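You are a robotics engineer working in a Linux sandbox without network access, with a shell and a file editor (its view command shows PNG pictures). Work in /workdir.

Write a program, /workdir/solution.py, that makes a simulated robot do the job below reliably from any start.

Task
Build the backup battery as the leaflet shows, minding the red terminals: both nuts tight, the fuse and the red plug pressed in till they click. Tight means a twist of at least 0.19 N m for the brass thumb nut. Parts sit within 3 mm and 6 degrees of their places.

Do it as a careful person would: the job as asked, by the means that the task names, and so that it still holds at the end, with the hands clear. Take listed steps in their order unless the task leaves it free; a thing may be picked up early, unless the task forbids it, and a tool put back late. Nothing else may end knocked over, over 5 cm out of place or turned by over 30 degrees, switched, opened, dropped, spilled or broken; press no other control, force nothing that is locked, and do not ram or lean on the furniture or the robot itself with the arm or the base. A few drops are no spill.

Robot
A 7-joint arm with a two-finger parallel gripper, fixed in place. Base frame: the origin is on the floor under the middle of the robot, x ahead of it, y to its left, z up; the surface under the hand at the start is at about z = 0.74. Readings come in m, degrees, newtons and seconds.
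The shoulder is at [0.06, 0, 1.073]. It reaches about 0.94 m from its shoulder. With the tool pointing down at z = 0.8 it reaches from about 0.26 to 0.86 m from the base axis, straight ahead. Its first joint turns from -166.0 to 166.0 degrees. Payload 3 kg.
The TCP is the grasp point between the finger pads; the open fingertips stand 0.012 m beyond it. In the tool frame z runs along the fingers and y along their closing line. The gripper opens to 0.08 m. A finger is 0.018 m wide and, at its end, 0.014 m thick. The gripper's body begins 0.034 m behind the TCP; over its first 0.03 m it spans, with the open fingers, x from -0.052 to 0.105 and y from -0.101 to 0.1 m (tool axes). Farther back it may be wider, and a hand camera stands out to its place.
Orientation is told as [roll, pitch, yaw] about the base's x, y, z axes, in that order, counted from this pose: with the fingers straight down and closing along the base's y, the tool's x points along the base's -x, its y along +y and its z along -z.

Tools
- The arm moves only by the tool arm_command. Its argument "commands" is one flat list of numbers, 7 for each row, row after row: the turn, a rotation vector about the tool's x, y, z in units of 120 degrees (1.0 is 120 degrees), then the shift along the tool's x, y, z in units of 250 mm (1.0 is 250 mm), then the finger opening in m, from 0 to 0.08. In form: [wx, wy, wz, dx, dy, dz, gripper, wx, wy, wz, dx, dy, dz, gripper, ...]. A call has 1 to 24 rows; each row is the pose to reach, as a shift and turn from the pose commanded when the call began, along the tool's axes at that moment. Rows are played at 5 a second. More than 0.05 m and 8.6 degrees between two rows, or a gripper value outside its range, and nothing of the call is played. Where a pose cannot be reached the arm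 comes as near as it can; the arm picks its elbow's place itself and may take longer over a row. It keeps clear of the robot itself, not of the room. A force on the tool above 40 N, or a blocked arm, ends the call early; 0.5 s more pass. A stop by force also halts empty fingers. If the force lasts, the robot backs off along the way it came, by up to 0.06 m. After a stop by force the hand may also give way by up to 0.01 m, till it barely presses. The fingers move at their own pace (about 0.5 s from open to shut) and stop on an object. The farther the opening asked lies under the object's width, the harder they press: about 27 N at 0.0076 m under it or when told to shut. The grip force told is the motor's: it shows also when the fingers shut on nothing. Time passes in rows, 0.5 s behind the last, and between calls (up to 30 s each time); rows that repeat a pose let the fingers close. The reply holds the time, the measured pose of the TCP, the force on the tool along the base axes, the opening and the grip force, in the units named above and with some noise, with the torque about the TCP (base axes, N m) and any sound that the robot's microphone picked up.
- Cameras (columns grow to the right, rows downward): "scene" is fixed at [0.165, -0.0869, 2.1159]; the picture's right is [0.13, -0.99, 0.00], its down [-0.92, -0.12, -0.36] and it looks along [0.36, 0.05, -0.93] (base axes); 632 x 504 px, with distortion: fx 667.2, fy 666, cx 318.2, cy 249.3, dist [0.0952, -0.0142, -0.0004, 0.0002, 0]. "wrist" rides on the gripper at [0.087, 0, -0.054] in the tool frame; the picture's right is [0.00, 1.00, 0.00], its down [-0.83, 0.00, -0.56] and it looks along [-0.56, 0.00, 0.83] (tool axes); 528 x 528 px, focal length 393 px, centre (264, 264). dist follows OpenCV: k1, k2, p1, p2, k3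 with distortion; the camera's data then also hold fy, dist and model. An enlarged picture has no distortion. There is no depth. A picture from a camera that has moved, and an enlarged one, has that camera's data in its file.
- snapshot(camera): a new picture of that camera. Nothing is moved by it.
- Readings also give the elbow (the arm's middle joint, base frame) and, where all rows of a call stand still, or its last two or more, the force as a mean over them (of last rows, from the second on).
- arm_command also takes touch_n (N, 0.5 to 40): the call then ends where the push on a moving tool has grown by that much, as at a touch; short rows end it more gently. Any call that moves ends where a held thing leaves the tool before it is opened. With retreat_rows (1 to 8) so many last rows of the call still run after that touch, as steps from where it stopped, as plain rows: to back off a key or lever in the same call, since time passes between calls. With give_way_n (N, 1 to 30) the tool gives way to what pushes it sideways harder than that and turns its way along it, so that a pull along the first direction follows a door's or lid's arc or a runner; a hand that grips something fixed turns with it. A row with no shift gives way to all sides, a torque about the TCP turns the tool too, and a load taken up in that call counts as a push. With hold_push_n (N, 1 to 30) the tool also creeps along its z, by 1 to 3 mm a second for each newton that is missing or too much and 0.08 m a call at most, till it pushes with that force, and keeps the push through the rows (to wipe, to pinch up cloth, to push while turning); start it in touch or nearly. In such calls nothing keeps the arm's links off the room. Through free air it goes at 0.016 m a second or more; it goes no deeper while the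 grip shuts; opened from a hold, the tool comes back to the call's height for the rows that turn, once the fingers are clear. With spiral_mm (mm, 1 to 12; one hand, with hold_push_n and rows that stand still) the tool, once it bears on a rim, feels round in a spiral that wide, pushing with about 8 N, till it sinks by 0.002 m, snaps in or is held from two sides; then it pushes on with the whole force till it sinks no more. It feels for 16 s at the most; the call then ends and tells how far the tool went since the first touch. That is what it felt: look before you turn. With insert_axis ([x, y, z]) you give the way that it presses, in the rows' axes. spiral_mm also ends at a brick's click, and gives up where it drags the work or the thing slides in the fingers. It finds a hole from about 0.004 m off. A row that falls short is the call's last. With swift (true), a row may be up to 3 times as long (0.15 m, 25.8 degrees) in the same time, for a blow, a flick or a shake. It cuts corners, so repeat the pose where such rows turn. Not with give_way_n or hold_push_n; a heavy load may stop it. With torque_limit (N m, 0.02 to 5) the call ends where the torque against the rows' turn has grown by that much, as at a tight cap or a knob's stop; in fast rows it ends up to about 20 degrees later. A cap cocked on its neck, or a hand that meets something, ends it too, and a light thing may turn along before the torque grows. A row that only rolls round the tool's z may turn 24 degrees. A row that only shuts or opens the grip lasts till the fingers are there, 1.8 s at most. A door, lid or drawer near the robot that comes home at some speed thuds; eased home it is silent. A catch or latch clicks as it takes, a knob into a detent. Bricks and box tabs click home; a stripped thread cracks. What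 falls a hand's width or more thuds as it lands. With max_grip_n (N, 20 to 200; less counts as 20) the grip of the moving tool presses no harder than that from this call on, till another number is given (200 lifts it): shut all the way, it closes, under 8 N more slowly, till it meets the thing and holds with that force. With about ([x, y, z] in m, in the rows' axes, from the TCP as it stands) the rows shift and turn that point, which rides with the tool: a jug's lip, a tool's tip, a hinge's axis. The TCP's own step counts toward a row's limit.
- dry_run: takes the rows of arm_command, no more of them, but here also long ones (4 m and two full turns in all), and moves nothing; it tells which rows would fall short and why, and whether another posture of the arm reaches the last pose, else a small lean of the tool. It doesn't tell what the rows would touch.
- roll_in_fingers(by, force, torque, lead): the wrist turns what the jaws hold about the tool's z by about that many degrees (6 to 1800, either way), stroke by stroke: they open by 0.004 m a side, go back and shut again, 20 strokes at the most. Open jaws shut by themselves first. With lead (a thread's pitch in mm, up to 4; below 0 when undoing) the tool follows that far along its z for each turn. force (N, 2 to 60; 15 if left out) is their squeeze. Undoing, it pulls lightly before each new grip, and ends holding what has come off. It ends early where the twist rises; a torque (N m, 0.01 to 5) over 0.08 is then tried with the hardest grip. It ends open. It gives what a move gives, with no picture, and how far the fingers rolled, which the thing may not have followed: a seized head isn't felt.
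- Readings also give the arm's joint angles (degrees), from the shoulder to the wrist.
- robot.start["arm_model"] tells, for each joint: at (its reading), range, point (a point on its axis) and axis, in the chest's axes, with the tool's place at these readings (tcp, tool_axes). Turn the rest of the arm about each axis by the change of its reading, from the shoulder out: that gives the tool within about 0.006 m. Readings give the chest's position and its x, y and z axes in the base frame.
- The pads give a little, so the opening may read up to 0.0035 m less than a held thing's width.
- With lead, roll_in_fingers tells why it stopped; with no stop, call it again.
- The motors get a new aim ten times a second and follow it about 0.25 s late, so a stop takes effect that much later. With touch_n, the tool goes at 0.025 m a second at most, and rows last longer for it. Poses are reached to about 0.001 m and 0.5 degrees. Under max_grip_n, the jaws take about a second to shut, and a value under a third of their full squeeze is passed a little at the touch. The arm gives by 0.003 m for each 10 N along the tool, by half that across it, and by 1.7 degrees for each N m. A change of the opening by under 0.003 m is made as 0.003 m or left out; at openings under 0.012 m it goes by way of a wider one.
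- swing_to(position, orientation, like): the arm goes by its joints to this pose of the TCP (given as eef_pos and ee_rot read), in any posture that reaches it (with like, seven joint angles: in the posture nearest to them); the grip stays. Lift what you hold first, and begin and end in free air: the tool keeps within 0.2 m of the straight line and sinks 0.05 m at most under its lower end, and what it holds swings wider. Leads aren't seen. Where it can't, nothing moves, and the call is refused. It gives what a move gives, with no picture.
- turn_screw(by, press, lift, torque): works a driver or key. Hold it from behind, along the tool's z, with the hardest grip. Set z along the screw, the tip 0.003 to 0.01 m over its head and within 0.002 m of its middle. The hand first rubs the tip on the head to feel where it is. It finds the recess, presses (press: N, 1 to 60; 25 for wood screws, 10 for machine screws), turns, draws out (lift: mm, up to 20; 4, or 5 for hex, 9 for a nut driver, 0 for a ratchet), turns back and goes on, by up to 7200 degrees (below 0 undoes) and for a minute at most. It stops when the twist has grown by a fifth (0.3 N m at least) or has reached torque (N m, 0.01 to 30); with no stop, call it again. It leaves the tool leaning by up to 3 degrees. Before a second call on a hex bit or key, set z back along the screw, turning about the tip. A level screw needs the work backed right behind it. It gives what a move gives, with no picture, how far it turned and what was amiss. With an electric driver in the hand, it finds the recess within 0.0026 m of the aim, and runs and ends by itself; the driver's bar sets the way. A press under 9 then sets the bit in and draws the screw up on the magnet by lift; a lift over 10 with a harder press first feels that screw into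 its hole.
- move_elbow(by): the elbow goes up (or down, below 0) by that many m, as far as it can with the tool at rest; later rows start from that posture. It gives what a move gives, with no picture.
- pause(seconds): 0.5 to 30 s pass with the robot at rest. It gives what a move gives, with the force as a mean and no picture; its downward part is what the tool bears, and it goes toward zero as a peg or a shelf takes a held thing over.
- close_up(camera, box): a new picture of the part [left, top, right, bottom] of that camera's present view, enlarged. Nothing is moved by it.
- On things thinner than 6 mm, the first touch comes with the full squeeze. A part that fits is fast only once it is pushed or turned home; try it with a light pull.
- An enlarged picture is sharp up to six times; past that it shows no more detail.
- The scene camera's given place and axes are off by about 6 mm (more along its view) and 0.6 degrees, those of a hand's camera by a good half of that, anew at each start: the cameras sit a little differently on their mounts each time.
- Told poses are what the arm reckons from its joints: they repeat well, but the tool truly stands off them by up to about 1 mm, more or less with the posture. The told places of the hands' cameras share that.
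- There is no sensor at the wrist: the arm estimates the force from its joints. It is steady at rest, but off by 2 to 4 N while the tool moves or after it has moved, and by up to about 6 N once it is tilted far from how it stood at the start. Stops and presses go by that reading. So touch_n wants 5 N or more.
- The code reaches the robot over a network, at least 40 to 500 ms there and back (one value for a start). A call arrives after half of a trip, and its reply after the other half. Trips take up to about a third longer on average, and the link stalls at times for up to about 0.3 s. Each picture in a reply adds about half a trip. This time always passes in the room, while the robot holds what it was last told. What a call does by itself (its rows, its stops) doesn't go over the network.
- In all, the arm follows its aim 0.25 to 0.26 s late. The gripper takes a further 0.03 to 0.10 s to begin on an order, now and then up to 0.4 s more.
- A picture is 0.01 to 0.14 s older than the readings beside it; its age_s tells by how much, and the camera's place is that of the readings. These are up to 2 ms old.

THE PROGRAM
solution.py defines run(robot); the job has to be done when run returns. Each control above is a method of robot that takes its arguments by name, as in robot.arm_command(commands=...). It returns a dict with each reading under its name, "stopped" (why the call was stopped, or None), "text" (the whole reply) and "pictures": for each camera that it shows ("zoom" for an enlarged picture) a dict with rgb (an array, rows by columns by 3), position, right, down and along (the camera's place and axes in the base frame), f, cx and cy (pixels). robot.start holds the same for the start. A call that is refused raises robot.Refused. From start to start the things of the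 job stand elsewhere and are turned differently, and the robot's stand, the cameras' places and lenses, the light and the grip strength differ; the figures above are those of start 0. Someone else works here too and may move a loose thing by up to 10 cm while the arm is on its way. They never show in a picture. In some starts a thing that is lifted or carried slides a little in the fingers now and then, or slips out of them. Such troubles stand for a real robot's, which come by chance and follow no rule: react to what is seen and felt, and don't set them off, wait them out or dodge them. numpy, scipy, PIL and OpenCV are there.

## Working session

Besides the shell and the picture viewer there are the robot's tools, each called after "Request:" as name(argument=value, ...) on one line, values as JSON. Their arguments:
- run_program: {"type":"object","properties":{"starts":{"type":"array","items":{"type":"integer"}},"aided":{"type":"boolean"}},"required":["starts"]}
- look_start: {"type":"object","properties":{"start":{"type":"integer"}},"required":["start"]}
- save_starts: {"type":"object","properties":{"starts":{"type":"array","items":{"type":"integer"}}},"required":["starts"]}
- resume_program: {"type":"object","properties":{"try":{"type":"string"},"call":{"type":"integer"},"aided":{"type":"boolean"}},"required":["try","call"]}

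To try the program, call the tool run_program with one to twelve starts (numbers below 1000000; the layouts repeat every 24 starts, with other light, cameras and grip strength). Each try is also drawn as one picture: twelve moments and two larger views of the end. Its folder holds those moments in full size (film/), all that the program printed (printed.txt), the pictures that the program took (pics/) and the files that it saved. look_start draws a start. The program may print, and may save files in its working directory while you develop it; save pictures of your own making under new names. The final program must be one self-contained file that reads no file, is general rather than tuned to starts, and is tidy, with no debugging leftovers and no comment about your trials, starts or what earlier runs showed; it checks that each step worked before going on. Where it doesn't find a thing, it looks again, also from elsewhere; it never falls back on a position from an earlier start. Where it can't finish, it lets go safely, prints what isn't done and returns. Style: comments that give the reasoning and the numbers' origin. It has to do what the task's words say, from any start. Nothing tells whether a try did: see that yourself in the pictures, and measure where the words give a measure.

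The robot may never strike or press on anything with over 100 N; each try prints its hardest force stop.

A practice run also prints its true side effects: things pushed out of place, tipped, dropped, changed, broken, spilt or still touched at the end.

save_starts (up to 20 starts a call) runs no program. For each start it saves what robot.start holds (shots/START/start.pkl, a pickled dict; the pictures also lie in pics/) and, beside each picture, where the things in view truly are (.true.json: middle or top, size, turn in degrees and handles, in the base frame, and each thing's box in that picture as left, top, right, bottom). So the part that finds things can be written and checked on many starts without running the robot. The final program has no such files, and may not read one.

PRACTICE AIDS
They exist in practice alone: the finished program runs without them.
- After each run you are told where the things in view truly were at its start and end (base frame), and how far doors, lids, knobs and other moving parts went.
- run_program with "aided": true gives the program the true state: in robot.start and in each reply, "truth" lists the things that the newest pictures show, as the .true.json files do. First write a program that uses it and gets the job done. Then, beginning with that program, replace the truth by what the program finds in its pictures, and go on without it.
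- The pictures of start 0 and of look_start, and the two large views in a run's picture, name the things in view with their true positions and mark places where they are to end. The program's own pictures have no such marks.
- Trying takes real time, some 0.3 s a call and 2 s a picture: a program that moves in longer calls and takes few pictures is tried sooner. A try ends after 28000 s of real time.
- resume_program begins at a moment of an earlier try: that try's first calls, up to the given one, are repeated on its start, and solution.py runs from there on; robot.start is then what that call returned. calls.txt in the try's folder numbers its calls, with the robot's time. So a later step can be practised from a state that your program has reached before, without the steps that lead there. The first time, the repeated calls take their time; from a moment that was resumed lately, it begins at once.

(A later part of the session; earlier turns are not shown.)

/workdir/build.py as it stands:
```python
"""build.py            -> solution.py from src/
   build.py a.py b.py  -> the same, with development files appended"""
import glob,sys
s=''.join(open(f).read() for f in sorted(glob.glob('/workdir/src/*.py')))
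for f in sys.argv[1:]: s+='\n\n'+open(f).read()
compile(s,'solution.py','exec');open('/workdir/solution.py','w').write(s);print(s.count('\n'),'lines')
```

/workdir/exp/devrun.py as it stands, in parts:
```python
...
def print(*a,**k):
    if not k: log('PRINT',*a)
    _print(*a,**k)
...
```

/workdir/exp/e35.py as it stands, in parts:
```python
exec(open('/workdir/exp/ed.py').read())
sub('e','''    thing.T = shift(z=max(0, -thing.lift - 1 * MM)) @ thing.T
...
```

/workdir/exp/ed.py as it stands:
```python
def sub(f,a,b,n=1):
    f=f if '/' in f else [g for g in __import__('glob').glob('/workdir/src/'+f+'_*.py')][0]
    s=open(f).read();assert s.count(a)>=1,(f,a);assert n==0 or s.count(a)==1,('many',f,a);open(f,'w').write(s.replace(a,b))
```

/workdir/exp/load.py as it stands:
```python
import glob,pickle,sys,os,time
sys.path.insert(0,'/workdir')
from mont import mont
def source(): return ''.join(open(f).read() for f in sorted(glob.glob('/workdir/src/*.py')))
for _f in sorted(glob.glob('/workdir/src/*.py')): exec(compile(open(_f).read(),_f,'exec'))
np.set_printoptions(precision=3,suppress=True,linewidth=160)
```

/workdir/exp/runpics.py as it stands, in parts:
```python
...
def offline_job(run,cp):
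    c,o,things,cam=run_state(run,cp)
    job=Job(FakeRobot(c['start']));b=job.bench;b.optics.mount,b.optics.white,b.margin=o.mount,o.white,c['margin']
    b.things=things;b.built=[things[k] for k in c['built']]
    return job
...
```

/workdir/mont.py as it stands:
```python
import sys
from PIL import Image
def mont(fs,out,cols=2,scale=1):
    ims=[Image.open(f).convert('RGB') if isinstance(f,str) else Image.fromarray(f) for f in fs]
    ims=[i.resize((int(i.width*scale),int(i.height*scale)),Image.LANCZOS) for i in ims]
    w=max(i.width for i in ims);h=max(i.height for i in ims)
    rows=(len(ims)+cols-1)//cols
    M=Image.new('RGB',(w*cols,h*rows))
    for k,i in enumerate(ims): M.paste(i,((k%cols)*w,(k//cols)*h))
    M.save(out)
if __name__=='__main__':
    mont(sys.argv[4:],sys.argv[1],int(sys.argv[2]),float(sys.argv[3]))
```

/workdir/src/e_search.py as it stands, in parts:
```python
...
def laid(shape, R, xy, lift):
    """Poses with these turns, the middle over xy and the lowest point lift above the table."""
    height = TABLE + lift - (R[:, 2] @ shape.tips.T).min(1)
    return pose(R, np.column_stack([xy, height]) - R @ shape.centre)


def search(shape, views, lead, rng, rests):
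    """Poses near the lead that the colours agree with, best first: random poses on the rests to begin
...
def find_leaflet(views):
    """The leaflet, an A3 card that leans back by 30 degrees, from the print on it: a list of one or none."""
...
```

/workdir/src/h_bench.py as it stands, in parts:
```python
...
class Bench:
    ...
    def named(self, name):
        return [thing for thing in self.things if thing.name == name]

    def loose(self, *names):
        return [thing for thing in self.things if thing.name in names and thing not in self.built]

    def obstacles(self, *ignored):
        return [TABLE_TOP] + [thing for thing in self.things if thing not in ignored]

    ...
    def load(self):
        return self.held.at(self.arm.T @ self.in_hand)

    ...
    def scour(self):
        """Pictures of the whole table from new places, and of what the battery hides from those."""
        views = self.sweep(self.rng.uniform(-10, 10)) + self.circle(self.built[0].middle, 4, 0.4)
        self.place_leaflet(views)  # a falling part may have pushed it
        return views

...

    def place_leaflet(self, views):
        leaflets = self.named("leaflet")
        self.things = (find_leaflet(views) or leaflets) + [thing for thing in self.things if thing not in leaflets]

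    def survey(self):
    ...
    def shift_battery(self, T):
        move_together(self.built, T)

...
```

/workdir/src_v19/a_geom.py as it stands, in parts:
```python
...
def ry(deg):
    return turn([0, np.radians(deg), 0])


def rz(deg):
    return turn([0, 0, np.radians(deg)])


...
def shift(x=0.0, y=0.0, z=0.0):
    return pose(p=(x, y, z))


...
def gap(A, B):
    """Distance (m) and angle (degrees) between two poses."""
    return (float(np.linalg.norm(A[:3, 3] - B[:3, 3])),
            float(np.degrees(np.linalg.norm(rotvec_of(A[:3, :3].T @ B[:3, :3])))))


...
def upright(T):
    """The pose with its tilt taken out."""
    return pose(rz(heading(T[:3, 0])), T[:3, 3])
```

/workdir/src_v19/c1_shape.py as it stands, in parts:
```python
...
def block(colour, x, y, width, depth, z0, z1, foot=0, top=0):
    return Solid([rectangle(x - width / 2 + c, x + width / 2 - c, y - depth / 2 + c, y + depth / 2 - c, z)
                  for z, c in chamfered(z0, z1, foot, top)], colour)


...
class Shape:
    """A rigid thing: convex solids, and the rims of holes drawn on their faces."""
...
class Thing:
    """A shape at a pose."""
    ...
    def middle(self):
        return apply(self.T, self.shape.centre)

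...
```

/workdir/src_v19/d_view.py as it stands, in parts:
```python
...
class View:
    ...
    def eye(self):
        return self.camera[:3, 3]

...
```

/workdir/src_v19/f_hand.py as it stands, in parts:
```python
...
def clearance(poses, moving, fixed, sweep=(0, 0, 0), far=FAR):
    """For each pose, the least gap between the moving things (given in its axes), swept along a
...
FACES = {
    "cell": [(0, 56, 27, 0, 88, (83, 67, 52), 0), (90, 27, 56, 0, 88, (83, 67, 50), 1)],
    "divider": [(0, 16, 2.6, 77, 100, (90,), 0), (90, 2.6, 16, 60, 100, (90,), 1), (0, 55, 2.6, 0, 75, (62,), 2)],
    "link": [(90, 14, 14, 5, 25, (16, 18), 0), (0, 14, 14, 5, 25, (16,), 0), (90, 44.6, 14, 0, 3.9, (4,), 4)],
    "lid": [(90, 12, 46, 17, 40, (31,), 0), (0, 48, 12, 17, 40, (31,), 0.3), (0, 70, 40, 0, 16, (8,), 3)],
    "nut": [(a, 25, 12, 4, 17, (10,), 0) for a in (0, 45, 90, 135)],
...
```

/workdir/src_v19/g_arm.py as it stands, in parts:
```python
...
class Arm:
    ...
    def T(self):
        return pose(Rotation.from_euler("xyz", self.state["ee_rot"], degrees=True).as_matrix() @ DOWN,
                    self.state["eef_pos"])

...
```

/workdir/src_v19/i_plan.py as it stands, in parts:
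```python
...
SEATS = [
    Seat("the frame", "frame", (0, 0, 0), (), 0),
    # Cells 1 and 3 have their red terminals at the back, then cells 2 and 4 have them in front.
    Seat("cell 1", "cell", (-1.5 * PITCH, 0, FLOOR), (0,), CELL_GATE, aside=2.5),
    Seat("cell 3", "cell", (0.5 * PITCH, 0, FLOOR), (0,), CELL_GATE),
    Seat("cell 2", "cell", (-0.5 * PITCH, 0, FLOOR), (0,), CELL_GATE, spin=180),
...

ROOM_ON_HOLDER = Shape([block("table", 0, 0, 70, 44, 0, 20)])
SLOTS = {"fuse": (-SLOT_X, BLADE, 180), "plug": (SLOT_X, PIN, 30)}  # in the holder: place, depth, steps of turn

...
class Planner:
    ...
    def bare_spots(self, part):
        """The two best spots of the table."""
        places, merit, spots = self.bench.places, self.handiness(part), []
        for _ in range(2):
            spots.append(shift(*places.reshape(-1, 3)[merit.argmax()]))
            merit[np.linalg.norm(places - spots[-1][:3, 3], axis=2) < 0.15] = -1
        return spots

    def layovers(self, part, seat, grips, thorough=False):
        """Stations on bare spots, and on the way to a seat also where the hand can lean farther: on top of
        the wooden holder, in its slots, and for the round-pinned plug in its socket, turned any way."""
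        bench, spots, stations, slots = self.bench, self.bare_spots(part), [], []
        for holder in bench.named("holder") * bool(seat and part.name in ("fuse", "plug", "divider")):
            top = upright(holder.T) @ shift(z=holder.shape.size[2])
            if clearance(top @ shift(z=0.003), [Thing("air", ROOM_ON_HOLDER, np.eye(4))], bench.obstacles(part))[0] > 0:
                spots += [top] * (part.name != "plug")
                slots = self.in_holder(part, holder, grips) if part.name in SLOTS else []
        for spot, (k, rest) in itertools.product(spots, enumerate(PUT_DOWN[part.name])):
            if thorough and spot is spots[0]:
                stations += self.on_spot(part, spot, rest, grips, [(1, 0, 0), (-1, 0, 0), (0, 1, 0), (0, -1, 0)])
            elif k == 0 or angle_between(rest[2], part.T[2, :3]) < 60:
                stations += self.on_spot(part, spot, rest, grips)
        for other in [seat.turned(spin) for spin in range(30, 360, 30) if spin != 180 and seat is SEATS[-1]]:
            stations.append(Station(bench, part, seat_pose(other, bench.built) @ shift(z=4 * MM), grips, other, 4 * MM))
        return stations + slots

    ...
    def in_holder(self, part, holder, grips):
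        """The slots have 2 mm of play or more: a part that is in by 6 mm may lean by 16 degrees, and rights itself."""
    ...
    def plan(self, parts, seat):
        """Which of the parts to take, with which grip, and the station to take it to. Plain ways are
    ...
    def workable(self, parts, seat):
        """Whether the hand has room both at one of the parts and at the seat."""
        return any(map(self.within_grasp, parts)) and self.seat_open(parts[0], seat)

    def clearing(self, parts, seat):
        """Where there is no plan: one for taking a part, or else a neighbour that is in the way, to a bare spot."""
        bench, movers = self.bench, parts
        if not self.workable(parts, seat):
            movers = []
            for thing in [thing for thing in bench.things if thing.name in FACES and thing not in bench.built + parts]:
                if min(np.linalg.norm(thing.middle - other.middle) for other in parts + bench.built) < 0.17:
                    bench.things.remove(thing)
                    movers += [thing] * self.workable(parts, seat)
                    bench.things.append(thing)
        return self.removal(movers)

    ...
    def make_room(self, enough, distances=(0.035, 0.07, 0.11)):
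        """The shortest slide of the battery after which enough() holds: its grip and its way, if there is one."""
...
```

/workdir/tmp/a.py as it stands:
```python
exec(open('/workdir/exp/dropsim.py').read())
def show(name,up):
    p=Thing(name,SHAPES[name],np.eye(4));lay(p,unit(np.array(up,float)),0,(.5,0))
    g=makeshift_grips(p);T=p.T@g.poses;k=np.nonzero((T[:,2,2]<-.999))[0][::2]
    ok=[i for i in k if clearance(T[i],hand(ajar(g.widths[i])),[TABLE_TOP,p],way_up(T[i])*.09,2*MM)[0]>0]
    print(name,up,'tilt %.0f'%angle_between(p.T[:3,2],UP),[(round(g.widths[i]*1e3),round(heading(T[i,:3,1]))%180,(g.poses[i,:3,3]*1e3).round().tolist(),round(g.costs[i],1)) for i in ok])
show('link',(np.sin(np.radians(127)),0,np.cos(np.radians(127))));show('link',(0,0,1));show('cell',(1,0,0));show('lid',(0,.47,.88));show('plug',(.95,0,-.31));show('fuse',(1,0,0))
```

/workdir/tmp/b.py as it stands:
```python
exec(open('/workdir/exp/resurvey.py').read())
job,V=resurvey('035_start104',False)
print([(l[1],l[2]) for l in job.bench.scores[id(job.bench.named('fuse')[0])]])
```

```bash
cd /workdir && python3 build.py; grep -n "checkpoint 6" -A400 runs/067_start268/log.txt | grep -v "battery\|  load\|inspect" | cut -c1-190 | head -60
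```

```text
2682 lines
108:[ 314  443.8] checkpoint 6 real 505
109-[ 314  443.8] plan the right divider NONE 14.0s
110-[ 314  443.8] RECONSIDER [array([0.24, 0.55, 0.74])] [array([0.61, 0.95, 0.86])]
111-[ 365  514.6]   now [('leaflet', array([0.6 , 0.95, 0.86])), ('divider', array([0.24, 0.55, 0.74]))] 21
112-[ 365  514.6] plan the right divider NONE 15.8s
115-[ 381  556.9] TEST: divider set down on the table
116-[ 388  571.2]   recover divider [0.22 0.59 0.74] shows (np.float64(0.0), np.float64(0.0))
117-[ 398  582.7]   found [0.22 0.59 0.74] [0.96 0.71] lift -0.0 tilt 90
118-[ 398  582.7] PRINT the right divider: test: it lies on the table
119-[ 398  582.7] plan the right divider NONE 23.3s
120-[ 398  582.7] SHOVE divider [0.22 0.59 0.74] [  4.34 -24.62   0.  ] lean 8
122-[ 409  628.6]    ! arm_command stopped in row 2: the force on the tool changed by as much as was asked; the commanded pose now lies on the ro F [0.7, -1.3, 4.6] g 0.0 None []
123-[ 416  638.2]   recover divider [0.22 0.57 0.74] shows (np.float64(0.0), np.float64(0.0))
124-[ 426  652.1]   found [0.22 0.57 0.74] [0.98 0.71] lift -0.0 tilt 90
125-[ 426  652.1]   shoved [  3.18 -20.89  -0.  ]
126-[ 426  652.1] plan the right divider NONE 25.2s
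127-[ 426  652.1] plan the right divider NONE 17.7s
128-[ 426  652.1] plan the right divider NONE 18.0s
129-[ 426  652.1] plan the right divider NONE 16.0s
130-[ 426  652.1] plan the right divider NONE 17.9s
131-[ 426  652.1] plan the right divider NONE 15.6s
132-[ 426  652.1] plan the right divider NONE 14.4s
133-[ 426  652.1] plan the right divider NONE 11.1s
134-[ 426  652.1] plan the right divider NONE 10.3s
135-[ 426  652.1] plan the right divider NONE 10.1s
136-[ 426  652.1] plan the right divider NONE 8.8s
137-[ 426  652.1] SHOVE divider [0.22 0.57 0.74] [ 4.34 24.62  0.  ] lean 3
139-[ 437  695.1]    ! arm_command stopped in row 2: the force on the tool changed by as much as was asked; the commanded pose now lies on the ro F [-0.6, -0.9, 2.0] g 0.0 None []
140-[ 444  704.8]   recover divider [0.23 0.6  0.74] shows (np.float64(0.0), np.float64(0.0))
141-[ 454  715.8]   found [0.23 0.59 0.74] [0.97 0.73] lift -0.0 tilt 90
142-[ 454  715.8]   shoved [ 3.61 21.36  0.  ]
143-[ 454  715.8] plan the right divider NONE 9.0s
144-[ 454  715.8] plan the right divider NONE 10.1s
145-[ 454  715.8] plan the right divider NONE 9.5s
146-[ 454  715.8] plan the right divider NONE 9.1s
147-[ 454  715.8] plan the right divider NONE 9.7s
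148-[ 454  715.8] plan the right divider NONE 9.3s
149-[ 454  715.8] plan the right divider NONE 9.8s
150-[ 454  715.8] plan the right divider NONE 9.2s
151-[ 454  715.8] plan the right divider NONE 9.2s
152-[ 454  715.8] plan the right divider NONE 8.9s
153-[ 454  715.8] plan the right divider NONE 8.4s
154-[ 454  715.8] SHOVE divider [0.23 0.59 0.74] [ -4.34 -24.62   0.  ] lean 13
156-[ 465  756.7]    ! arm_command stopped in row 2: the force on the tool changed by as much as was asked; the commanded pose now lies on the ro F [0.1, -1.0, 4.2] g 0.0 None []
157-[ 472  766.5]   recover divider [0.22 0.57 0.74] shows (np.float64(0.0), np.float64(0.0))
158-[ 482  780.7]   found [0.22 0.57 0.74] [0.95 0.73] lift -0.0 tilt 90
159-[ 482  780.7]   shoved [ -4.89 -21.66  -0.  ]
160-[ 482  780.7] plan the right divider NONE 9.3s
161-[ 482  780.7] RECONSIDER [array([0.22, 0.57, 0.74])] [array([0.6 , 0.95, 0.86])]
162-[ 532  847.3]   now [('leaflet', array([0.61, 0.65, 0.86])), ('divider', array([0.22, 0.57, 0.74]))] 21
163-[ 532  847.3] plan the right divider NONE 9.5s
164-[ 532  847.3] SHOVE divider [0.22 0.57 0.74] [ 4.34 24.62  0.  ] lean 5
166-[ 543  888.4]    ! arm_command stopped in row 1: the force on the tool changed by as much as was asked; the commanded pose now lies on the ro F [-0.5, -0.2, 0.9] g 0.0 None []
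167-[ 550  898.1]   recover divider [0.23 0.6  0.74] shows (np.float64(0.0), np.float64(0.0))
168-[ 560  909.7]   found [0.22 0.59 0.74] [0.97 0.74] lift -0.0 tilt 90
169-[ 560  909.7]   shoved [ 4.07 21.81 -0.  ]
170-[ 560  909.7] plan the right divider NONE 11.6s
171-[ 560  909.7] SHOVE divider [0.22 0.59 0.74] [ -4.34 -24.62   0.  ] lean 4
173-[ 571  954.4]    ! arm_command stopped in row 1: the force on the tool changed by as much as was asked; the commanded pose now lies on the ro F [-0.9, -1.1, 3.1] g 0.0 None []
174-[ 578  964.0]   recover divider [0.22 0.57 0.74] shows (np.float64(0.0), np.float64(0.0))
```

```bash
cd /workdir && grep -n "checkpoint 6" -A400 runs/067_start264/log.txt | cut -c1-230 | tail -48
```

```text
120-[ 384  596.6] PRINT the right divider: the divider slipped out of the fingers
121-[ 384  596.6] plan the right divider at [ 0.61 -0.37  0.76] w 16.0 tcp [-8.04  0.   93.58] lean 24>66 seat cost 0.3 0.6s
122-[ 389  604.9]   inspect [0.99 0.63] [ 0.   -0.06 -0.16]mm [ 0. -0.  0.]deg lift 16.0 tilt 90
123-[ 399  618.1]   load 0.65 [0.68 0.07 0.41]mm [ 0.12 -0.14  0.12]deg g 0.0151 41.9
124-[ 404  625.9]   load 0.51 [ 9.38 -0.95  4.36]mm [-0.87 -6.17  0.18]deg g 0.0151 41.8
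125-[ 404  625.9]   battery 0.48 [ 0.27 -0.38 -0.06]mm [-0.03 -0.04 -0.04]deg
126-[ 407  631.5]   load 0.54 [0.18 0.34 0.86]mm [ 0.21 -0.49 -0.13]deg g 0.0151 41.6
127-[ 407  631.5]   battery 0.43 [-0.46  0.02  0.02]mm [0.06 0.26 0.  ]deg
128-[ 409  633.3]    ! arm_command stopped in row 1: the force on the tool changed by as much as was asked; the commanded pose now lies on the ro F [0.0, 0.5, 1.3] g 0.0151 None []
129-[ 416  639.4]    ! arm_command stopped in row 2: the force on the tool passed its limit at 44 N (the readings are from after the stop); the c F [-0.7, -0.2, 0.2] g 0.0151 None []
130-[ 419  641.2]   load 0.58 [ 0.56  0.41 -2.37]mm [ 0.67  0.   -0.08]deg g 0.0151 42.2
131-[ 419  641.2]   battery 0.41 [ 0.24  0.14 -0.21]mm [ 0.02 -0.05  0.08]deg
132-[ 424  646.6]    ! arm_command stopped in row 1: the force on the tool changed by as much as was asked; the commanded pose now lies on the ro F [0.9, 0.2, 2.5] g 0.0151 None []
133-[ 427  648.6]   load 0.59 [ 0.56  0.02 -0.85]mm [ 0.01 -0.39 -0.01]deg g 0.0151 41.9
134-[ 427  648.6]   battery 0.42 [0.21 0.05 0.22]mm [-0.02 -0.03 -0.08]deg
135-[ 430  651.6]    ! arm_command stopped in row 1: the force on the tool changed by as much as was asked; the commanded pose now lies on the ro F [-0.3, -0.3, 2.1] g 0.0151 None []
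136-[ 433  653.6]   load 0.58 [ 0.39 -0.03 -0.34]mm [-0.05 -0.05  0.09]deg g 0.0151 41.9
137-[ 433  653.6]   battery 0.43 [-0.29 -0.24 -0.35]mm [-0.02  0.03 -0.05]deg
138-[ 440  659.7]    ! arm_command stopped in row 1: the force on the tool changed by as much as was asked; the commanded pose now lies on the ro F [-0.1, 0.6, 3.0] g 0.0151 None []
139-[ 443  661.6]   load 0.62 [0.55 0.09 0.51]mm [ 0.12 -0.66 -0.1 ]deg g 0.0151 41.7
140-[ 443  661.6]   battery 0.42 [0.2  0.17 0.11]mm [ 0.04 -0.03 -0.02]deg
141-[ 448  666.4]    ! arm_command stopped in row 1: the force on the tool changed by as much as was asked; the commanded pose now lies on the ro F [0.8, 0.6, 0.6] g 0.0151 None []
142-[ 451  668.4]   load 0.62 [ 0.62  0.   -0.66]mm [0.04 0.12 0.12]deg g 0.0151 42.2
143-[ 451  668.4]   battery 0.41 [-0.32 -0.01  0.05]mm [-0.06  0.04  0.02]deg
144-[ 454  671.6]    ! arm_command stopped in row 1: the force on the tool changed by as much as was asked; the commanded pose now lies on the ro F [1.4, 0.5, 1.5] g 0.0151 None []
145-[ 457  673.6]   load 0.62 [ 0.01 -0.14  0.39]mm [-0.26 -0.22 -0.1 ]deg g 0.0151 42.0
146-[ 457  673.6]   battery 0.43 [ 0.05 -0.16 -0.26]mm [-0.06  0.03 -0.07]deg
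147-[ 462  677.9]    ! arm_command stopped in row 1: the force on the tool changed by as much as was asked; the commanded pose now lies on the ro F [1.6, 0.7, 2.2] g 0.0151 None []
148-[ 465  679.8]   load 0.63 [0.03 0.02 0.25]mm [ 0.04 -0.03  0.11]deg g 0.0151 42.1
149-[ 465  679.8]   battery 0.42 [0.12 0.05 0.06]mm [ 0.08 -0.01  0.08]deg
150-[ 468  683.1]    ! arm_command stopped in row 1: the force on the tool changed by as much as was asked; the commanded pose now lies on the ro F [2.2, 1.0, 1.3] g 0.0151 None []
151-[ 470  686.2] PRINT the right divider: it won't go in
152-[ 470  686.2] REVIEW [ 0.64 -0.15  0.78]
153-[ 479  697.0]   battery 0.40 [-0.1  -0.18 -0.15]mm [-0.02 -0.17 -0.02]deg
154-[ 479  697.0] replan 1 seat
155-[ 483  704.9]   load 0.63 [0.17 0.07 1.02]mm [ 0.09  0.03 -0.1 ]deg g 0.0151 42.0
156-[ 483  704.9]   battery 0.40 [0.03 0.27 1.07]mm [0.   0.15 0.03]deg
157-[ 486  710.4]   load 0.65 [0.27 0.   1.06]mm [ 0.01 -0.45  0.05]deg g 0.0151 41.8
158-[ 486  710.4]   battery 0.43 [ 0.28 -0.   -0.55]mm [ 0.03  0.04 -0.03]deg
159-[ 495  718.5]    ! arm_command stopped in row 1: the force on the tool passed its limit at 42 N (the readings are from after the stop); the c F [2.2, 0.8, 0.8] g 0.0151 None []
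160-[ 498  720.3]   load 0.64 [-2.11  0.11  0.79]mm [0.12 1.38 0.13]deg g 0.0151 41.8
161-[ 498  720.3]   battery 0.46 [-0.3  -0.08 -0.34]mm [-0.02 -0.06 -0.09]deg
162-[ 512  735.4]   battery 0.45 [-0.24 -0.13  0.52]mm [-0.03 -0.18  0.08]deg
163-[ 512  735.4]   sits [ 1.07 -0.41  0.62]mm [-0.   -0.21  0.06]deg
164-[ 512  735.4] VERIFY the right divider True 0.71 0.92
165-[ 512  735.4] PRINT Given up: enough for this test.
166-[ 513  738.2] PRINT Not done: the rear link, the left front link, the right front link, the lid, the left nut, the right nut, the fuse, the plug.
167-[ 513  738.2] END real 826 cpu 148 rss 461
```

```bash
cd /workdir && grep -h "  now" runs/06[67]_*/log.txt | sed 's/.*leaflet., array(\(.[^]]*\]\).*/\1/' | sort | uniq -c; cat > exp/t268.py <<'EOF'
exec(open('/workdir/exp/load.py').read());exec(open('/workdir/exp/runpics.py').read())
job=offline_job('067_start268','6');b,p=job.bench,job.planner;seat=SEATS[7]
parts=b.loose('divider');h=b.named('holder')[0]
print('holder',h.middle,[(t.name,t.middle) for t in b.things if t is not h and np.linalg.norm(t.middle-h.middle)<.08])
t=time.time();print('plan as is',bool(p.plan(parts,seat)),time.time()-t)
t=time.time();r=p.clearing(parts,seat);print('clearing',r and (r[0].name,r[0].middle,r[2] and r[2].T[:3,3]),time.time()-t)
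on=[t for t in b.things if t.name=='link' and np.linalg.norm(t.middle-h.middle)<.06]
for t in on: b.things.remove(t)
r=p.plan(parts,seat);print('plan without the link',r and r[2].T[:3,3])
EOF
python3 exp/t268.py
```

```text
      1 [ 0.84, -0.5 ,  0.86]
      1 [0.45, 0.59, 0.86]
      1 [0.6 , 0.95, 0.86]
      1 [0.61, 0.65, 0.86]
      1 [0.61, 0.89, 0.86]
      1 [0.61, 0.95, 0.86]
      2 [0.62, 0.88, 0.86]
      2 [0.63, 0.92, 0.86]
      2 [0.68, 0.85, 0.86]
      3 [0.68, 0.86, 0.86]
      2 [0.69, 0.85, 0.86]
holder [0.684 0.305 0.748] [('link', array([0.705, 0.316, 0.768]))]
plan as is False 11.577069759368896
clearing ('divider', array([0.242, 0.553, 0.741]), array([0.172, 0.589, 0.741])) 4.421543836593628
plan without the link [0.714 0.345 0.757]
```

```bash
cd /workdir && cat > exp/e36.py <<'EOF'
exec(open('/workdir/exp/ed.py').read())
sub('h','''        self.place_leaflet(views)  # a falling part may have pushed it
''','''        self.place_leaflet(views, 0.15)  # a falling part may have pushed it, but not far
''')
sub('h','''    def place_leaflet(self, views):
        leaflets = self.named("leaflet")
        self.things = (find_leaflet(views) or leaflets) + [thing for thing in self.things if thing not in leaflets]
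''','''    def place_leaflet(self, views, within=np.inf):
        old = self.named("leaflet")
        new = [card for card in find_leaflet(views) if all(gap(card.T, other.T)[0] < within for other in old)]
        self.things = (new or old) + [thing for thing in self.things if thing not in old]
''')
sub('i','''ROOM_ON_HOLDER = Shape([block("table", 0, 0, 70, 44, 0, 20)])
''','''BY_HOLDER = ("fuse", "plug", "divider")  # these lie too flat on the table for most grips that would do at their seats
ROOM_ON_HOLDER = Shape([block("table", 0, 0, 70, 44, 19, 39)])
''')
sub('i','''    def layovers(self''','''    def on_holder(self, part):
        """The things that would be in the part's way on top of the holder."""
        return [thing for holder in self.bench.named("holder") for thing in self.bench.things
                if thing is not part and clearance(upright(holder.T), [ROOM_ON_HOLDER], [thing])[0] <= 0]

    def layovers(self''')
sub('i','''ROOM_ON_HOLDER = Shape([block("table", 0, 0, 70, 44, 19, 39)])''','''ROOM_ON_HOLDER = Thing("air", Shape([block("table", 0, 0, 70, 44, 19, 39)]), np.eye(4))''')
sub('i','''        for holder in bench.named("holder") * bool(seat and part.name in ("fuse", "plug", "divider")):
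            top = upright(holder.T) @ shift(z=holder.shape.size[2])
            if clearance(top @ shift(z=0.003), [Thing("air", ROOM_ON_HOLDER, np.eye(4))], bench.obstacles(part))[0] > 0:
                spots += [top] * (part.name != "plug")
                slots = self.in_holder(part, holder, grips) if part.name in SLOTS else []
''','''        for holder in bench.named("holder") * bool(seat and part.name in BY_HOLDER and not self.on_holder(part)):
            spots += [upright(holder.T) @ shift(z=holder.shape.size[2])] * (part.name != "plug")
            slots = self.in_holder(part, holder, grips) if part.name in SLOTS else []
''')
sub('i','''        """Where there is no plan: one for taking a part, or else a neighbour that is in the way, to a bare spot."""
        bench, movers = self.bench, parts
        if not self.workable(parts, seat):
            movers = []
            for thing in [thing for thing in bench.things if thing.name in FACES and thing not in bench.built + parts]:
''','''        """Where there is no plan: one for taking something to a bare spot. If the hand has room at both ends, that
        is what lies on the holder, or else one of the parts; if it hasn't, a neighbour that is in the way."""
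        bench, others = self.bench, [thing for thing in self.bench.loose(*FACES) if thing not in parts]
        movers = [thing for thing in self.on_holder(parts[0]) if thing in others and seat.name in BY_HOLDER] + parts
        if not self.workable(parts, seat):
            movers = []
            for thing in others:
''')
EOF
python3 exp/e36.py; sed -n '/def clearing/,/def removal/p' src/i_plan.py; grep -n "def upright" -A4 src/*.py; python3 exp/t268.py
python3 - <<'EOF'
import glob
best={}
for f in sorted(glob.glob('/workdir/runs/*/cp_6.pkl')):
    r=f.split('/')[-2]
    if int(r[:3])>=30: best[int(r.split('start')[1])%24]=r
print(len(best),best);open('/workdir/tmp/cp6.txt','w').write(' '.join(best[k] for k in sorted(best)))
EOF
nproc
```

```text
    def clearing(self, parts, seat):
        """Where there is no plan: one for taking something to a bare spot. If the hand has room at both ends, that
        is what lies on the holder, or else one of the parts; if it hasn't, a neighbour that is in the way."""
        bench, others = self.bench, [thing for thing in self.bench.loose(*FACES) if thing not in parts]
        movers = [thing for thing in self.on_holder(parts[0]) if thing in others and seat.name in BY_HOLDER] + parts
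        if not self.workable(parts, seat):
            movers = []
            for thing in others:
                if min(np.linalg.norm(thing.middle - other.middle) for other in parts + bench.built) < 0.17:
                    bench.things.remove(thing)
                    movers += [thing] * self.workable(parts, seat)
                    bench.things.append(thing)
        return self.removal(movers)

    def removal(self, parts):
src/a_geom.py:106:def upright(T):
src/a_geom.py-107-    """The pose with its tilt taken out."""
src/a_geom.py-108-    return pose(rz(heading(T[:3, 0])), T[:3, 3])
src/a_geom.py-109-
holder [0.684 0.305 0.748] [('link', array([0.705, 0.316, 0.768]))]
plan as is False 10.79261827468872
clearing ('link', array([0.705, 0.316, 0.768]), array([0.394, 0.33 , 0.74 ])) 6.8129003047943115
plan without the link [0.714 0.345 0.757]
24 {0: '067_start264', 1: '053_start121', 2: '053_start98', 3: '039_start147', 4: '067_start268', 5: '056_start125', 7: '043_start79', 8: '043_start56', 10: '059_start250', 6: '040_start54', 9: '066_start273', 11: '043_start131', 13: '067_start253', 14: '049_start86', 15: '047_start63', 16: '047_start64', 17: '067_start257', 18: '047_start66', 20: '067_start260', 21: '067_start261', 22: '049_start70', 23: '052_start71', 12: '066_start252', 19: '052_start67'}
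2
```

```bash
cd /workdir && cat > exp/flatsim.py <<'EOF'
exec(open('/workdir/exp/load.py').read());exec(open('/workdir/exp/runpics.py').read())
for run in open('/workdir/tmp/cp6.txt').read().split()[int(sys.argv[1])::2]:
    t0=time.time();job=offline_job(run,'6');b,p=job.bench,job.planner;seat=SEATS[7];rng=np.random.default_rng(1)
    parts=b.loose('divider');part=parts[0];spot=p.bare_spots(part)[0]
    part.T=laid(part.shape,(rz(rng.uniform(0,360))@ry(90))[None],spot[None,:2,3],0)[0];out=[]
    for k in range(3):
        r=p.plan(parts,seat)
        if r: out.append('plan '+('seat' if r[2].seat else 'via z=%.3f'%r[2].T[2,3]));break
        c=p.clearing(parts,seat)
        if c and c[2]: c[0].T=c[2].rest.T;out.append('clear '+c[0].name);continue
        s=p.make_room(lambda:p.workable(parts,seat) and p.plan(parts,seat))
        if s: b.shift_battery(shift(*s[1])@b.built[0].T);out.append('slide %.0f'%(np.linalg.norm(s[1])*1e3));continue
        out.append('STUCK');break
    h=b.named('holder')[0]
    print(int(run.split('start')[1])%24,run,out,'holder r %.2f'%np.linalg.norm(h.middle[:2]),[t.name for t in p.on_holder(part)],'bat r %.2f'%np.linalg.norm(b.built[0].middle[:2]),'%.0fs'%(time.time()-t0),flush=True)
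EOF
(OMP_NUM_THREADS=1 timeout 560 python3 exp/flatsim.py 0 > tmp/f0.txt 2>&1 &  OMP_NUM_THREADS=1 timeout 560 python3 exp/flatsim.py 1 > tmp/f1.txt 2>&1; wait); sort -n tmp/f0.txt tmp/f1.txt
```

```text
0 067_start264 ['plan via z=0.757'] holder r 0.72 [] bat r 0.65 10s
1 053_start121 ['plan via z=0.757'] holder r 0.61 [] bat r 0.62 12s
2 053_start98 ['plan via z=0.757'] holder r 0.69 [] bat r 0.64 10s
3 039_start147 ['plan via z=0.757'] holder r 0.76 [] bat r 0.68 13s
4 067_start268 ['clear link', 'plan via z=0.757'] holder r 0.75 [] bat r 0.74 30s
5 056_start125 ['plan via z=0.757'] holder r 0.72 [] bat r 0.69 10s
6 040_start54 ['plan via z=0.757'] holder r 0.72 [] bat r 0.55 11s
7 043_start79 ['plan via z=0.757'] holder r 0.67 [] bat r 0.63 10s
8 043_start56 ['plan via z=0.757'] holder r 0.74 [] bat r 0.77 10s
9 066_start273 ['plan via z=0.757'] holder r 0.61 [] bat r 0.55 9s
10 059_start250 ['plan via z=0.756'] holder r 0.78 [] bat r 0.73 13s
11 043_start131 ['plan via z=0.757'] holder r 0.67 [] bat r 0.64 10s
12 066_start252 ['plan via z=0.757'] holder r 0.76 [] bat r 0.80 10s
13 067_start253 ['plan via z=0.757'] holder r 0.72 [] bat r 0.74 13s
14 049_start86 ['clear link', 'plan via z=0.757'] holder r 0.70 [] bat r 0.58 31s
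15 047_start63 ['plan via z=0.757'] holder r 0.67 [] bat r 0.50 11s
16 047_start64 ['plan via z=0.757'] holder r 0.67 [] bat r 0.70 11s
17 067_start257 ['plan via z=0.757'] holder r 0.65 [] bat r 0.61 10s
18 047_start66 ['plan via z=0.757'] holder r 0.72 [] bat r 0.56 15s
19 052_start67 ['plan via z=0.757'] holder r 0.67 [] bat r 0.67 10s
20 067_start260 ['plan via z=0.757'] holder r 0.67 [] bat r 0.46 11s
21 067_start261 ['STUCK'] holder r 0.88 ['link'] bat r 0.78 139s
22 049_start70 ['clear link', 'plan via z=0.757'] holder r 0.58 [] bat r 0.73 27s
23 052_start71 ['plan via z=0.757'] holder r 0.67 [] bat r 0.63 11s
```

```bash
cd /workdir; grep -n "checkpoint 6" -A400 runs/067_start261/log.txt | grep -v "battery\|  load" | cut -c1-190 | head -30; echo; grep -n "checkpoint 4" -A400 runs/067_start257/log.txt | grep -v "  battery 0.[3-9][0-9] \[ *-*0\|  load\|changed by as much" | cut -c1-190 | head -70
```

```text
104:[ 307  460.7] checkpoint 6 real 517
105-[ 307  460.7] plan the right divider NONE 15.0s
106-[ 307  460.7] RECONSIDER [array([0.37, 0.43, 0.74])] [array([0.7 , 0.84, 0.86])]
107-[ 358  534.9]   now [('leaflet', array([0.69, 0.85, 0.86])), ('divider', array([0.37, 0.43, 0.74]))] 21
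108-[ 358  534.9] plan the right divider NONE 12.8s
109-[ 363  560.8]   inspect [0.98 0.55] [ 0.51 -0.24  0.65]mm [-0.09 -0.2   0.9 ]deg lift 0.0 tilt 90
110-[ 363  560.8] PRINT the right divider: the divider lies otherwise than it seemed
111-[ 363  560.8] plan the right divider NONE 25.8s
112-[ 369  587.8]   inspect [0.98 0.65] [ 0.44  0.17 -0.64]mm [-0.1  -0.24 -0.1 ]deg lift -0.0 tilt 90
114-[ 380  601.7] TEST: divider set down on the table
115-[ 385  613.9]   recover divider [0.4  0.43 0.74] shows (np.float64(0.0), np.float64(0.0))
116-[ 395  627.9]   found [0.4  0.43 0.74] [0.96 0.65] lift 0.0 tilt 90
117-[ 395  627.9] PRINT the right divider: test: it lies on the table
118-[ 395  627.9] plan the right divider NONE 14.3s
119-[ 395  627.9] plan the right divider NONE 17.2s
120-[ 395  627.9] plan the right divider NONE 15.7s
121-[ 395  627.9] plan the right divider NONE 11.4s
122-[ 395  627.9] plan the right divider NONE 15.5s
123-[ 395  627.9] plan the right divider NONE 10.4s
124-[ 395  627.9] plan the right divider NONE 11.2s
125-[ 395  627.9] plan the right divider NONE 13.2s
126-[ 395  627.9] plan the right divider NONE 10.7s
127-[ 395  627.9] plan the right divider NONE 11.1s
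128-[ 395  627.9] plan the right divider NONE 10.0s
129-[ 395  627.9] plan the right divider NONE 9.5s
130-[ 395  627.9] SHOVE divider [0.4  0.43 0.74] [-12.5   21.65   0.  ] lean 2
131-[ 400  665.0]   inspect [0.97 0.59] [-0.7   0.73 -0.42]mm [ 0.27  0.57 -0.46]deg lift 0.0 tilt 90
132-[ 406  672.5]    ! arm_command stopped in row 2: the force on the tool changed by as much as was asked; the commanded pose now lies on the ro F [-0.3, 0.7, 1.4] g 0.0 None []
133-[ 413  682.9]   recover divider [0.39 0.45 0.74] shows (np.float64(0.0), np.float64(0.0))
134-[ 423  695.0]   found [0.39 0.45 0.74] [0.96 0.68] lift 0.0 tilt 89

68:[ 185  294.8] checkpoint 4 real 349
69-[ 185  294.8] plan the left divider at [ 0.67 -0.26  0.8 ] w 16.0 tcp [ 0.29  0.   92.78] lean 6>6 seat cost 0.0 3.5s
70-[ 191  308.4]   inspect [0.49 0.41] [-7.35  1.89 38.34]mm [-0.77 89.36 -2.82]deg lift 42.0 tilt 89
71-[ 191  308.4] PRINT the left divider: the divider lies otherwise than it seemed
72-[ 191  308.4] plan the left divider at [ 0.65 -0.29  0.8 ] w 16.0 tcp [ 0.29  0.   92.78] lean 6>6 seat cost 0.0 2.0s
73-[ 195  314.4]   inspect [0.2 0.7] [-0.13  0.09 -0.35]mm [-0.07  1.38 -0.13]deg lift 5.6 tilt 1
80-[ 229  357.1]   sits [-0.28  0.01 -0.17]mm [-0.04 -0.22  0.09]deg
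81-[ 229  357.1] VERIFY the left divider True 0.69 0.95
82-[ 229  357.1] TEST: verify forced False, was True
83-[ 229  357.1]   recover divider [ 0.48 -0.38  0.81] shows (np.float64(0.9453638704780317), np.float64(0.3770375327325219))
84-[ 238  371.1]   found [ 0.67 -0.26  0.8 ] [0.78 0.62] lift 5.4 tilt 2
85-[ 238  371.1] PRINT the left divider: it doesn't sit right
86-[ 238  371.1] plan the left divider at [ 0.67 -0.26  0.8 ] w 16.0 tcp [-0.29  0.   92.78] lean 4>6 seat cost 0.0 2.4s
87-[ 243  383.2]   recover divider [ 0.65 -0.29  0.78] shows (np.float64(-0.39412671649045944), np.float64(1.110274499115434))
88-[ 294  460.1]   found [ 0.48 -0.38  0.81] [0.52 0.56] lift 22.7 tilt 1
89-[ 294  460.1] PRINT the left divider: a divider lies 0.187 m from where it was
91-[ 298  468.6]   sits [ 0.14 -0.09 -0.35]mm [-0.04 -0.18  0.67]deg
92-[ 298  468.6] VERIFY the left divider True 0.67 0.74
93-[ 298  468.6] checkpoint 5 real 498
94-[ 298  468.6] plan the middle divider at [ 0.67 -0.26  0.8 ] w 16.0 tcp [-0.29  0.   92.78] lean 4>6 seat cost 0.0 2.2s
95-[ 303  476.9]   inspect [0.93 0.74] [1.41 0.23 0.75]mm [-0.12 -1.12 -0.73]deg lift 6.0 tilt 1
97-[ 313  490.7] TEST: divider set down on the table
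99-[ 320  504.2]   recover divider [ 0.55 -0.12  0.79] shows (np.float64(0.0), np.float64(0.0))
100-[ 329  515.6]   found [ 0.55 -0.07  0.74] [0.98 0.76] lift -0.0 tilt 90
101-[ 329  515.6] PRINT the middle divider: test: it lies on the table
102-[ 329  515.6] plan the middle divider at [ 0.62 -0.32  0.8 ] w 16.0 tcp [ 0.29  0.   92.78] lean 6>6 seat cost 0.0 2.5s
103-[ 334  528.7]   inspect [0.92 0.67] [-0.26  0.12 -0.15]mm [-0.05 -1.44 -0.07]deg lift 5.8 tilt 1
110-[ 368  575.9]   sits [ 0.21  1.14 -0.62]mm [ 0.13  0.17 -0.03]deg
111-[ 368  575.9] VERIFY the middle divider True 0.63 0.81
112-[ 368  575.9] checkpoint 6 real 606
113-[ 368  575.9] plan the right divider at [ 0.55 -0.07  0.74] w 56.0 tcp [-13.68  -0.    40.74] lean 15>15 table [ 0.32 -0.63  0.76] tilt 90>90 cost 8.0 25.3s
114-[ 373  600.8]   inspect [0.97 0.67] [ 0.   -0.01  1.21]mm [-0.07  0.    0.  ]deg lift -0.0 tilt 90
116-[ 384  616.0] TEST: divider set down on the table
117-[ 389  629.0]   recover divider [ 0.55 -0.11  0.74] shows (np.float64(0.0), np.float64(0.0))
118-[ 399  642.0]   found [ 0.55 -0.11  0.74] [0.97 0.79] lift -0.0 tilt 90
119-[ 399  642.0] PRINT the right divider: test: it lies on the table
120-[ 399  642.0] plan the right divider at [ 0.55 -0.11  0.74] w 56.0 tcp [-13.68  -0.    42.19] lean 15>15 table [ 0.32 -0.63  0.76] tilt 90>90 cost 8.0 15.0s
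121-[ 404  662.2]   inspect [0.97 0.66] [-0.    0.38  0.2 ]mm [ 0.01 -0.    0.  ]deg lift 0.0 tilt 90
123-[ 415  677.2] replan 1 table [ 0.32 -0.56  0.76]
125-[ 426  698.4] plan the right divider at [ 0.28 -0.59  0.76] w 56.0 tcp [-13.58  -0.03  18.23] lean 15>15 table [ 0.32 -0.63  0.76] tilt 90>90 cost 9.6 26.6s
126-[ 432  722.9]   inspect [0.97 0.82] [-0.45 -0.35  0.44]mm [0.02 0.14 0.11]deg lift 16.0 tilt 90
129-[ 452  751.8] plan the right divider at [ 0.28 -0.59  0.76] w 16.0 tcp [-7.62  0.   94.4 ] lean 30>60 seat cost 0.5 0.7s
130-[ 458  758.2]   inspect [0.99 0.75] [-0.1   0.36  0.01]mm [-0.03 -0.1   0.04]deg lift 16.0 tilt 90
159-[ 557  864.5] PRINT the right divider: it won't go in
160-[ 557  864.5] replan 1 seat
189-[ 661  976.0] VERIFY the right divider False 0.34 0.42
190-[ 661  976.0]   recover divider [ 0.44 -0.43  0.82] shows (np.float64(0.41802561264920673), np.float64(1.0980156748376733))
191-[ 670  990.6]   found [ 0.44 -0.42  0.8 ] [0.31 0.47] lift 8.3 tilt 19
192-[ 670  990.6] PRINT the right divider: it doesn't sit right
195-[ 678 1002.5]   SITS NOT [-0.3   1.92 -5.75]mm [8.08 1.21 0.46]deg
197-[ 682 1007.8] VERIFY the right divider False 0.17 0.82
198-[ 682 1007.8] plan the right divider NONE 1.1s
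199-[ 682 1007.8] plan the right divider NONE 1.1s
200-[ 682 1007.8] RECONSIDER [array([ 0.44, -0.42,  0.8 ])] [array([ 0.84, -0.5 ,  0.86])]
201-[ 733 1075.9]   now [('leaflet', array([ 0.84, -0.5 ,  0.86])), ('divider', array([ 0.44, -0.42,  0.79]))] 21
205-[ 745 1097.4] VERIFY the right divider False 0.12 0.82
206-[ 745 1097.4] plan the right divider NONE 0.9s
207-[ 745 1097.4] plan the right divider NONE 0.8s
208-[ 745 1097.4] plan the right divider NONE 6.4s
209-[ 745 1097.4] plan the right divider NONE 6.2s
210-[ 745 1097.4] plan the right divider NONE 6.3s
211-[ 745 1097.4] plan the right divider at [ 0.44 -0.42  0.79] w 2.6000000000000005 tcp [-0.   -0.61 95.77] lean 3>6 seat cost 1.3 0.4s
212-[ 745 1097.4] SLIDE [ 11.41 -33.09   0.  ] tcp [ 71.41   0.   107.29] lean 35
215-[ 760 1150.4]   battery 0.39 [2.82 4.23 1.25]mm [0.04 0.06 1.62]deg
216-[ 760 1150.4]   slid [  5.71 -18.24   0.  ]
217-[ 760 1150.4] plan the right divider NONE 7.0s
218-[ 760 1150.4] plan the right divider NONE 9.0s
219-[ 766 1180.5]   recover divider [ 0.44 -0.42  0.79] shows (np.float64(-0.9999961580090709), np.float64(0.10682569150897368))
220-[ 775 1194.7]   found [ 0.44 -0.44  0.81] [0.34 0.62] lift 23.0 tilt 0
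221-[ 775 1194.7] PRINT the right divider: the divider isn't where it was
```

```bash
cd /workdir && cat runs/06[01345]_*/printed.txt | grep -v "^The battery" | sed 's/^[^:]*: //; s/[0-9]\.[0-9]* m/X m/' | sort | uniq -c | sort -rn | head -30; grep -l "divider lies otherwise\|divider seems\|divider isn't\|divider can't" runs/06[01345]_*/printed.txt; python3 - <<'EOF'
import glob,re,numpy as np
n=0
for f in sorted(glob.glob('/workdir/runs/0[3-6]*/log.txt')):
    L=open(f).read().split('\n')
    for k,l in enumerate(L[:-1]):
        if re.search(r'plan the \w+ divider at \[.*0\.8 \]',l) and 'inspect' in L[k+1]:
            n+=1;m=re.search(r'inspect \[\s*(\S+)\s+(\S+)\s*\].*lift (\S+) tilt (\S+)',L[k+1])
            if abs(float(m[3])-6)>2 or float(m[4])>6 or float(m[1])<.5: print(f.split('/')[-2],L[k+1][:130])
print(n)
EOF
python3 - <<'EOF'
import cv2,numpy as np
fs=['067_start257/v0191_insp.jpg','067_start257/v0195_insp.jpg']
cv2.imwrite('/workdir/tmp/m.png',np.vstack([cv2.imread('/workdir/runs/'+f) for f in fs]))
EOF
```

```text
     11 the divider lies otherwise than it seemed
     10 the fingers met something on the way to the divider
      8 it won't go in
      7 the cell slipped out of the fingers
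      5 the hand has no room
      4 the nut lies otherwise than it seemed
      3 the nut seems to have been moved
      3 the nut isn't where it was
      3 the link slipped out of the fingers
      3 the link seems to have been moved
      3 the link isn't where it was
      2 the plug slipped out of the fingers
      2 the lid slipped out of the fingers
      2 the fuse isn't where it was
      2 the divider slipped out of the fingers
      2 the divider seems to have been moved
      2 the cell lies otherwise than it seemed
      2 a holder lies X m from where it was
      1 the right divider, the rear link, the left front link, the right front link, the lid, the left nut, the right nut, the fuse, the plug.
      1 the right divider isn't in its place.
      1 the plug lies otherwise than it seemed
      1 the link lies otherwise than it seemed
      1 the link has shifted in the fingers
      1 the lid lies otherwise than it seemed
      1 the lid has slid almost out of the fingers
      1 the grip on the divider failed
      1 the fuse seems to have been moved
      1 the fuse lies otherwise than it seemed
      1 the divider has shifted in the fingers
      1 the cell isn't where it was
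runs/060_start252/printed.txt
runs/063_start265/printed.txt
runs/064_start273/printed.txt
031_start28 [ 195  314.7]   inspect [0.71 0.48] [-1.39  0.63  2.22]mm [-0.04 -1.03  0.26]deg lift 8.2 tilt 1
031_start28 [ 270  423.5]   inspect [0.95 0.52] [-0.64  0.14 -2.25]mm [ 0.71 -1.44  0.3 ]deg lift 3.4 tilt 2
032_start24 [ 270  366.9]   inspect [0.91 0.48] [-0.28  0.14  3.15]mm [ 0.15 -0.73 -0.07]deg lift 9.1 tilt 1
033_start49 [ 307  418.0]   inspect [0.54 0.27] [  1.2  -15.62  -6.  ]mm [-0.    0.   -4.94]deg lift -0.0 tilt 0
033_start51 [ 243  326.6]   inspect [0.67 0.55] [-5.75 -0.05 -1.98]mm [-0.02  4.15 -0.26]deg lift 3.9 tilt 4
033_start59 [ 224  284.2]   inspect [0.5  0.35] [-7.56  1.47 38.91]mm [-1.34 98.28 -4.  ]deg lift 28.8 tilt 98
034_start76 [ 203  305.8]   inspect [0.53 0.35] [ 0.98  0.39 20.47]mm [-0.03  1.62 -0.28]deg lift 26.4 tilt 2
034_start76 [ 298  437.5]   inspect [0.87 0.65] [ 0.84 -0.06  2.37]mm [-0.09  0.65 -0.05]deg lift 8.1 tilt 1
035_start107 [ 847 1679.3]   inspect [0.78 0.61] [ 1.84 -2.41  3.17]mm [-0.51 -3.48  1.24]deg lift 9.2 tilt 2
035_start99 [ 245  363.5]   inspect [0.46 0.59] [-6.44  0.61 -0.38]mm [0.42 4.16 0.1 ]deg lift 5.3 tilt 4
037_start17 [ 272  349.7]   inspect [0.35 0.57] [-6.55  0.63 -1.75]mm [ 0.1   2.67 -0.08]deg lift 4.7 tilt 4
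040_start50 [ 206  300.7]   inspect [0.43 0.38] [-7.67  1.26 40.65]mm [ -6.07  83.07 -10.72]deg lift 40.3 tilt 83
041_start36 [ 236  365.5]   inspect [0.81 0.42] [-1.79  0.84  3.7 ]mm [ 0.48  1.42 -3.38]deg lift 8.9 tilt 1
042_start36 [ 258  385.4]   inspect [0.81 0.4 ] [-1.53  0.79  3.76]mm [ 0.49  1.24 -3.15]deg lift 8.9 tilt 1
042_start36 [ 295  430.9]   inspect [0.57 0.47] [-5.02  1.09 35.19]mm [-1.25 91.37 -2.94]deg lift 38.7 tilt 90
042_start36 [ 299  434.8]   inspect [0.45 0.4 ] [-39.98   0.54  -1.27]mm [0.29 2.71 0.08]deg lift 4.9 tilt 1
042_start36 [ 323  468.7]   inspect [0.1  0.77] [-39.23  -3.08  -2.81]mm [-1.18 -1.82 -0.39]deg lift 5.1 tilt 1
042_start76 [ 223  314.6]   inspect [0.36 0.51] [ 6.79  0.53 -0.86]mm [ 0.47 -4.5  -0.2 ]deg lift 4.8 tilt 5
049_start67 [ 236  319.9]   inspect [0.48 0.57] [-6.6  -0.68 -0.56]mm [-0.25  3.89  0.16]deg lift 5.2 tilt 4
049_start70 [ 254  359.9]   inspect [0.51 0.34] [ 7.01 -0.57 37.17]mm [ -1.14 -88.37   1.46]deg lift 41.1 tilt 88
049_start70 [ 258  364.4]   inspect [0.23 0.56] [ 0.49 -0.31 -0.75]mm [ 0.08 -1.49 -0.42]deg lift 5.2 tilt 1
053_start117 [ 295  389.6]   inspect [0.19 0.6 ] [43.51  0.71 25.58]mm [  0.04 -31.05  -0.24]deg lift 30.9 tilt 31
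053_start96 [ 303  460.4]   inspect [0.48 0.55] [-6.36 -0.31 -1.05]mm [ 0.02  4.15 -0.36]deg lift 4.9 tilt 4
053_start98 [ 236  320.4]   inspect [0.43 0.41] [-8.58  1.95 43.1 ]mm [-0.74 90.73 -2.17]deg lift 46.0 tilt 91
053_start98 [ 240  324.8]   inspect [0.2  0.61] [ 0.14 -0.19 -0.2 ]mm [0.02 1.26 0.01]deg lift 5.8 tilt 1
066_start273 [ 250  361.5]   inspect [0.53 0.65] [ 6.35  1.3  -2.  ]mm [-0.06 -3.78 -0.09]deg lift 3.9 tilt 4
067_start257 [ 191  308.4]   inspect [0.49 0.41] [-7.35  1.89 38.34]mm [-0.77 89.36 -2.82]deg lift 42.0 tilt 89
067_start257 [ 195  314.4]   inspect [0.2 0.7] [-0.13  0.09 -0.35]mm [-0.07  1.38 -0.13]deg lift 5.6 tilt 1
067_start260 [ 249  427.7]   inspect [0.39 0.64] [-6.42  0.93 -2.19]mm [0.81 2.46 0.41]deg lift 4.0 tilt 4
067_start268 [ 254  366.1]   inspect [0.43 0.56] [ 6.44  0.59 -0.66]mm [ 0.14 -4.12 -0.19]deg lift 5.2 tilt 4
335
```

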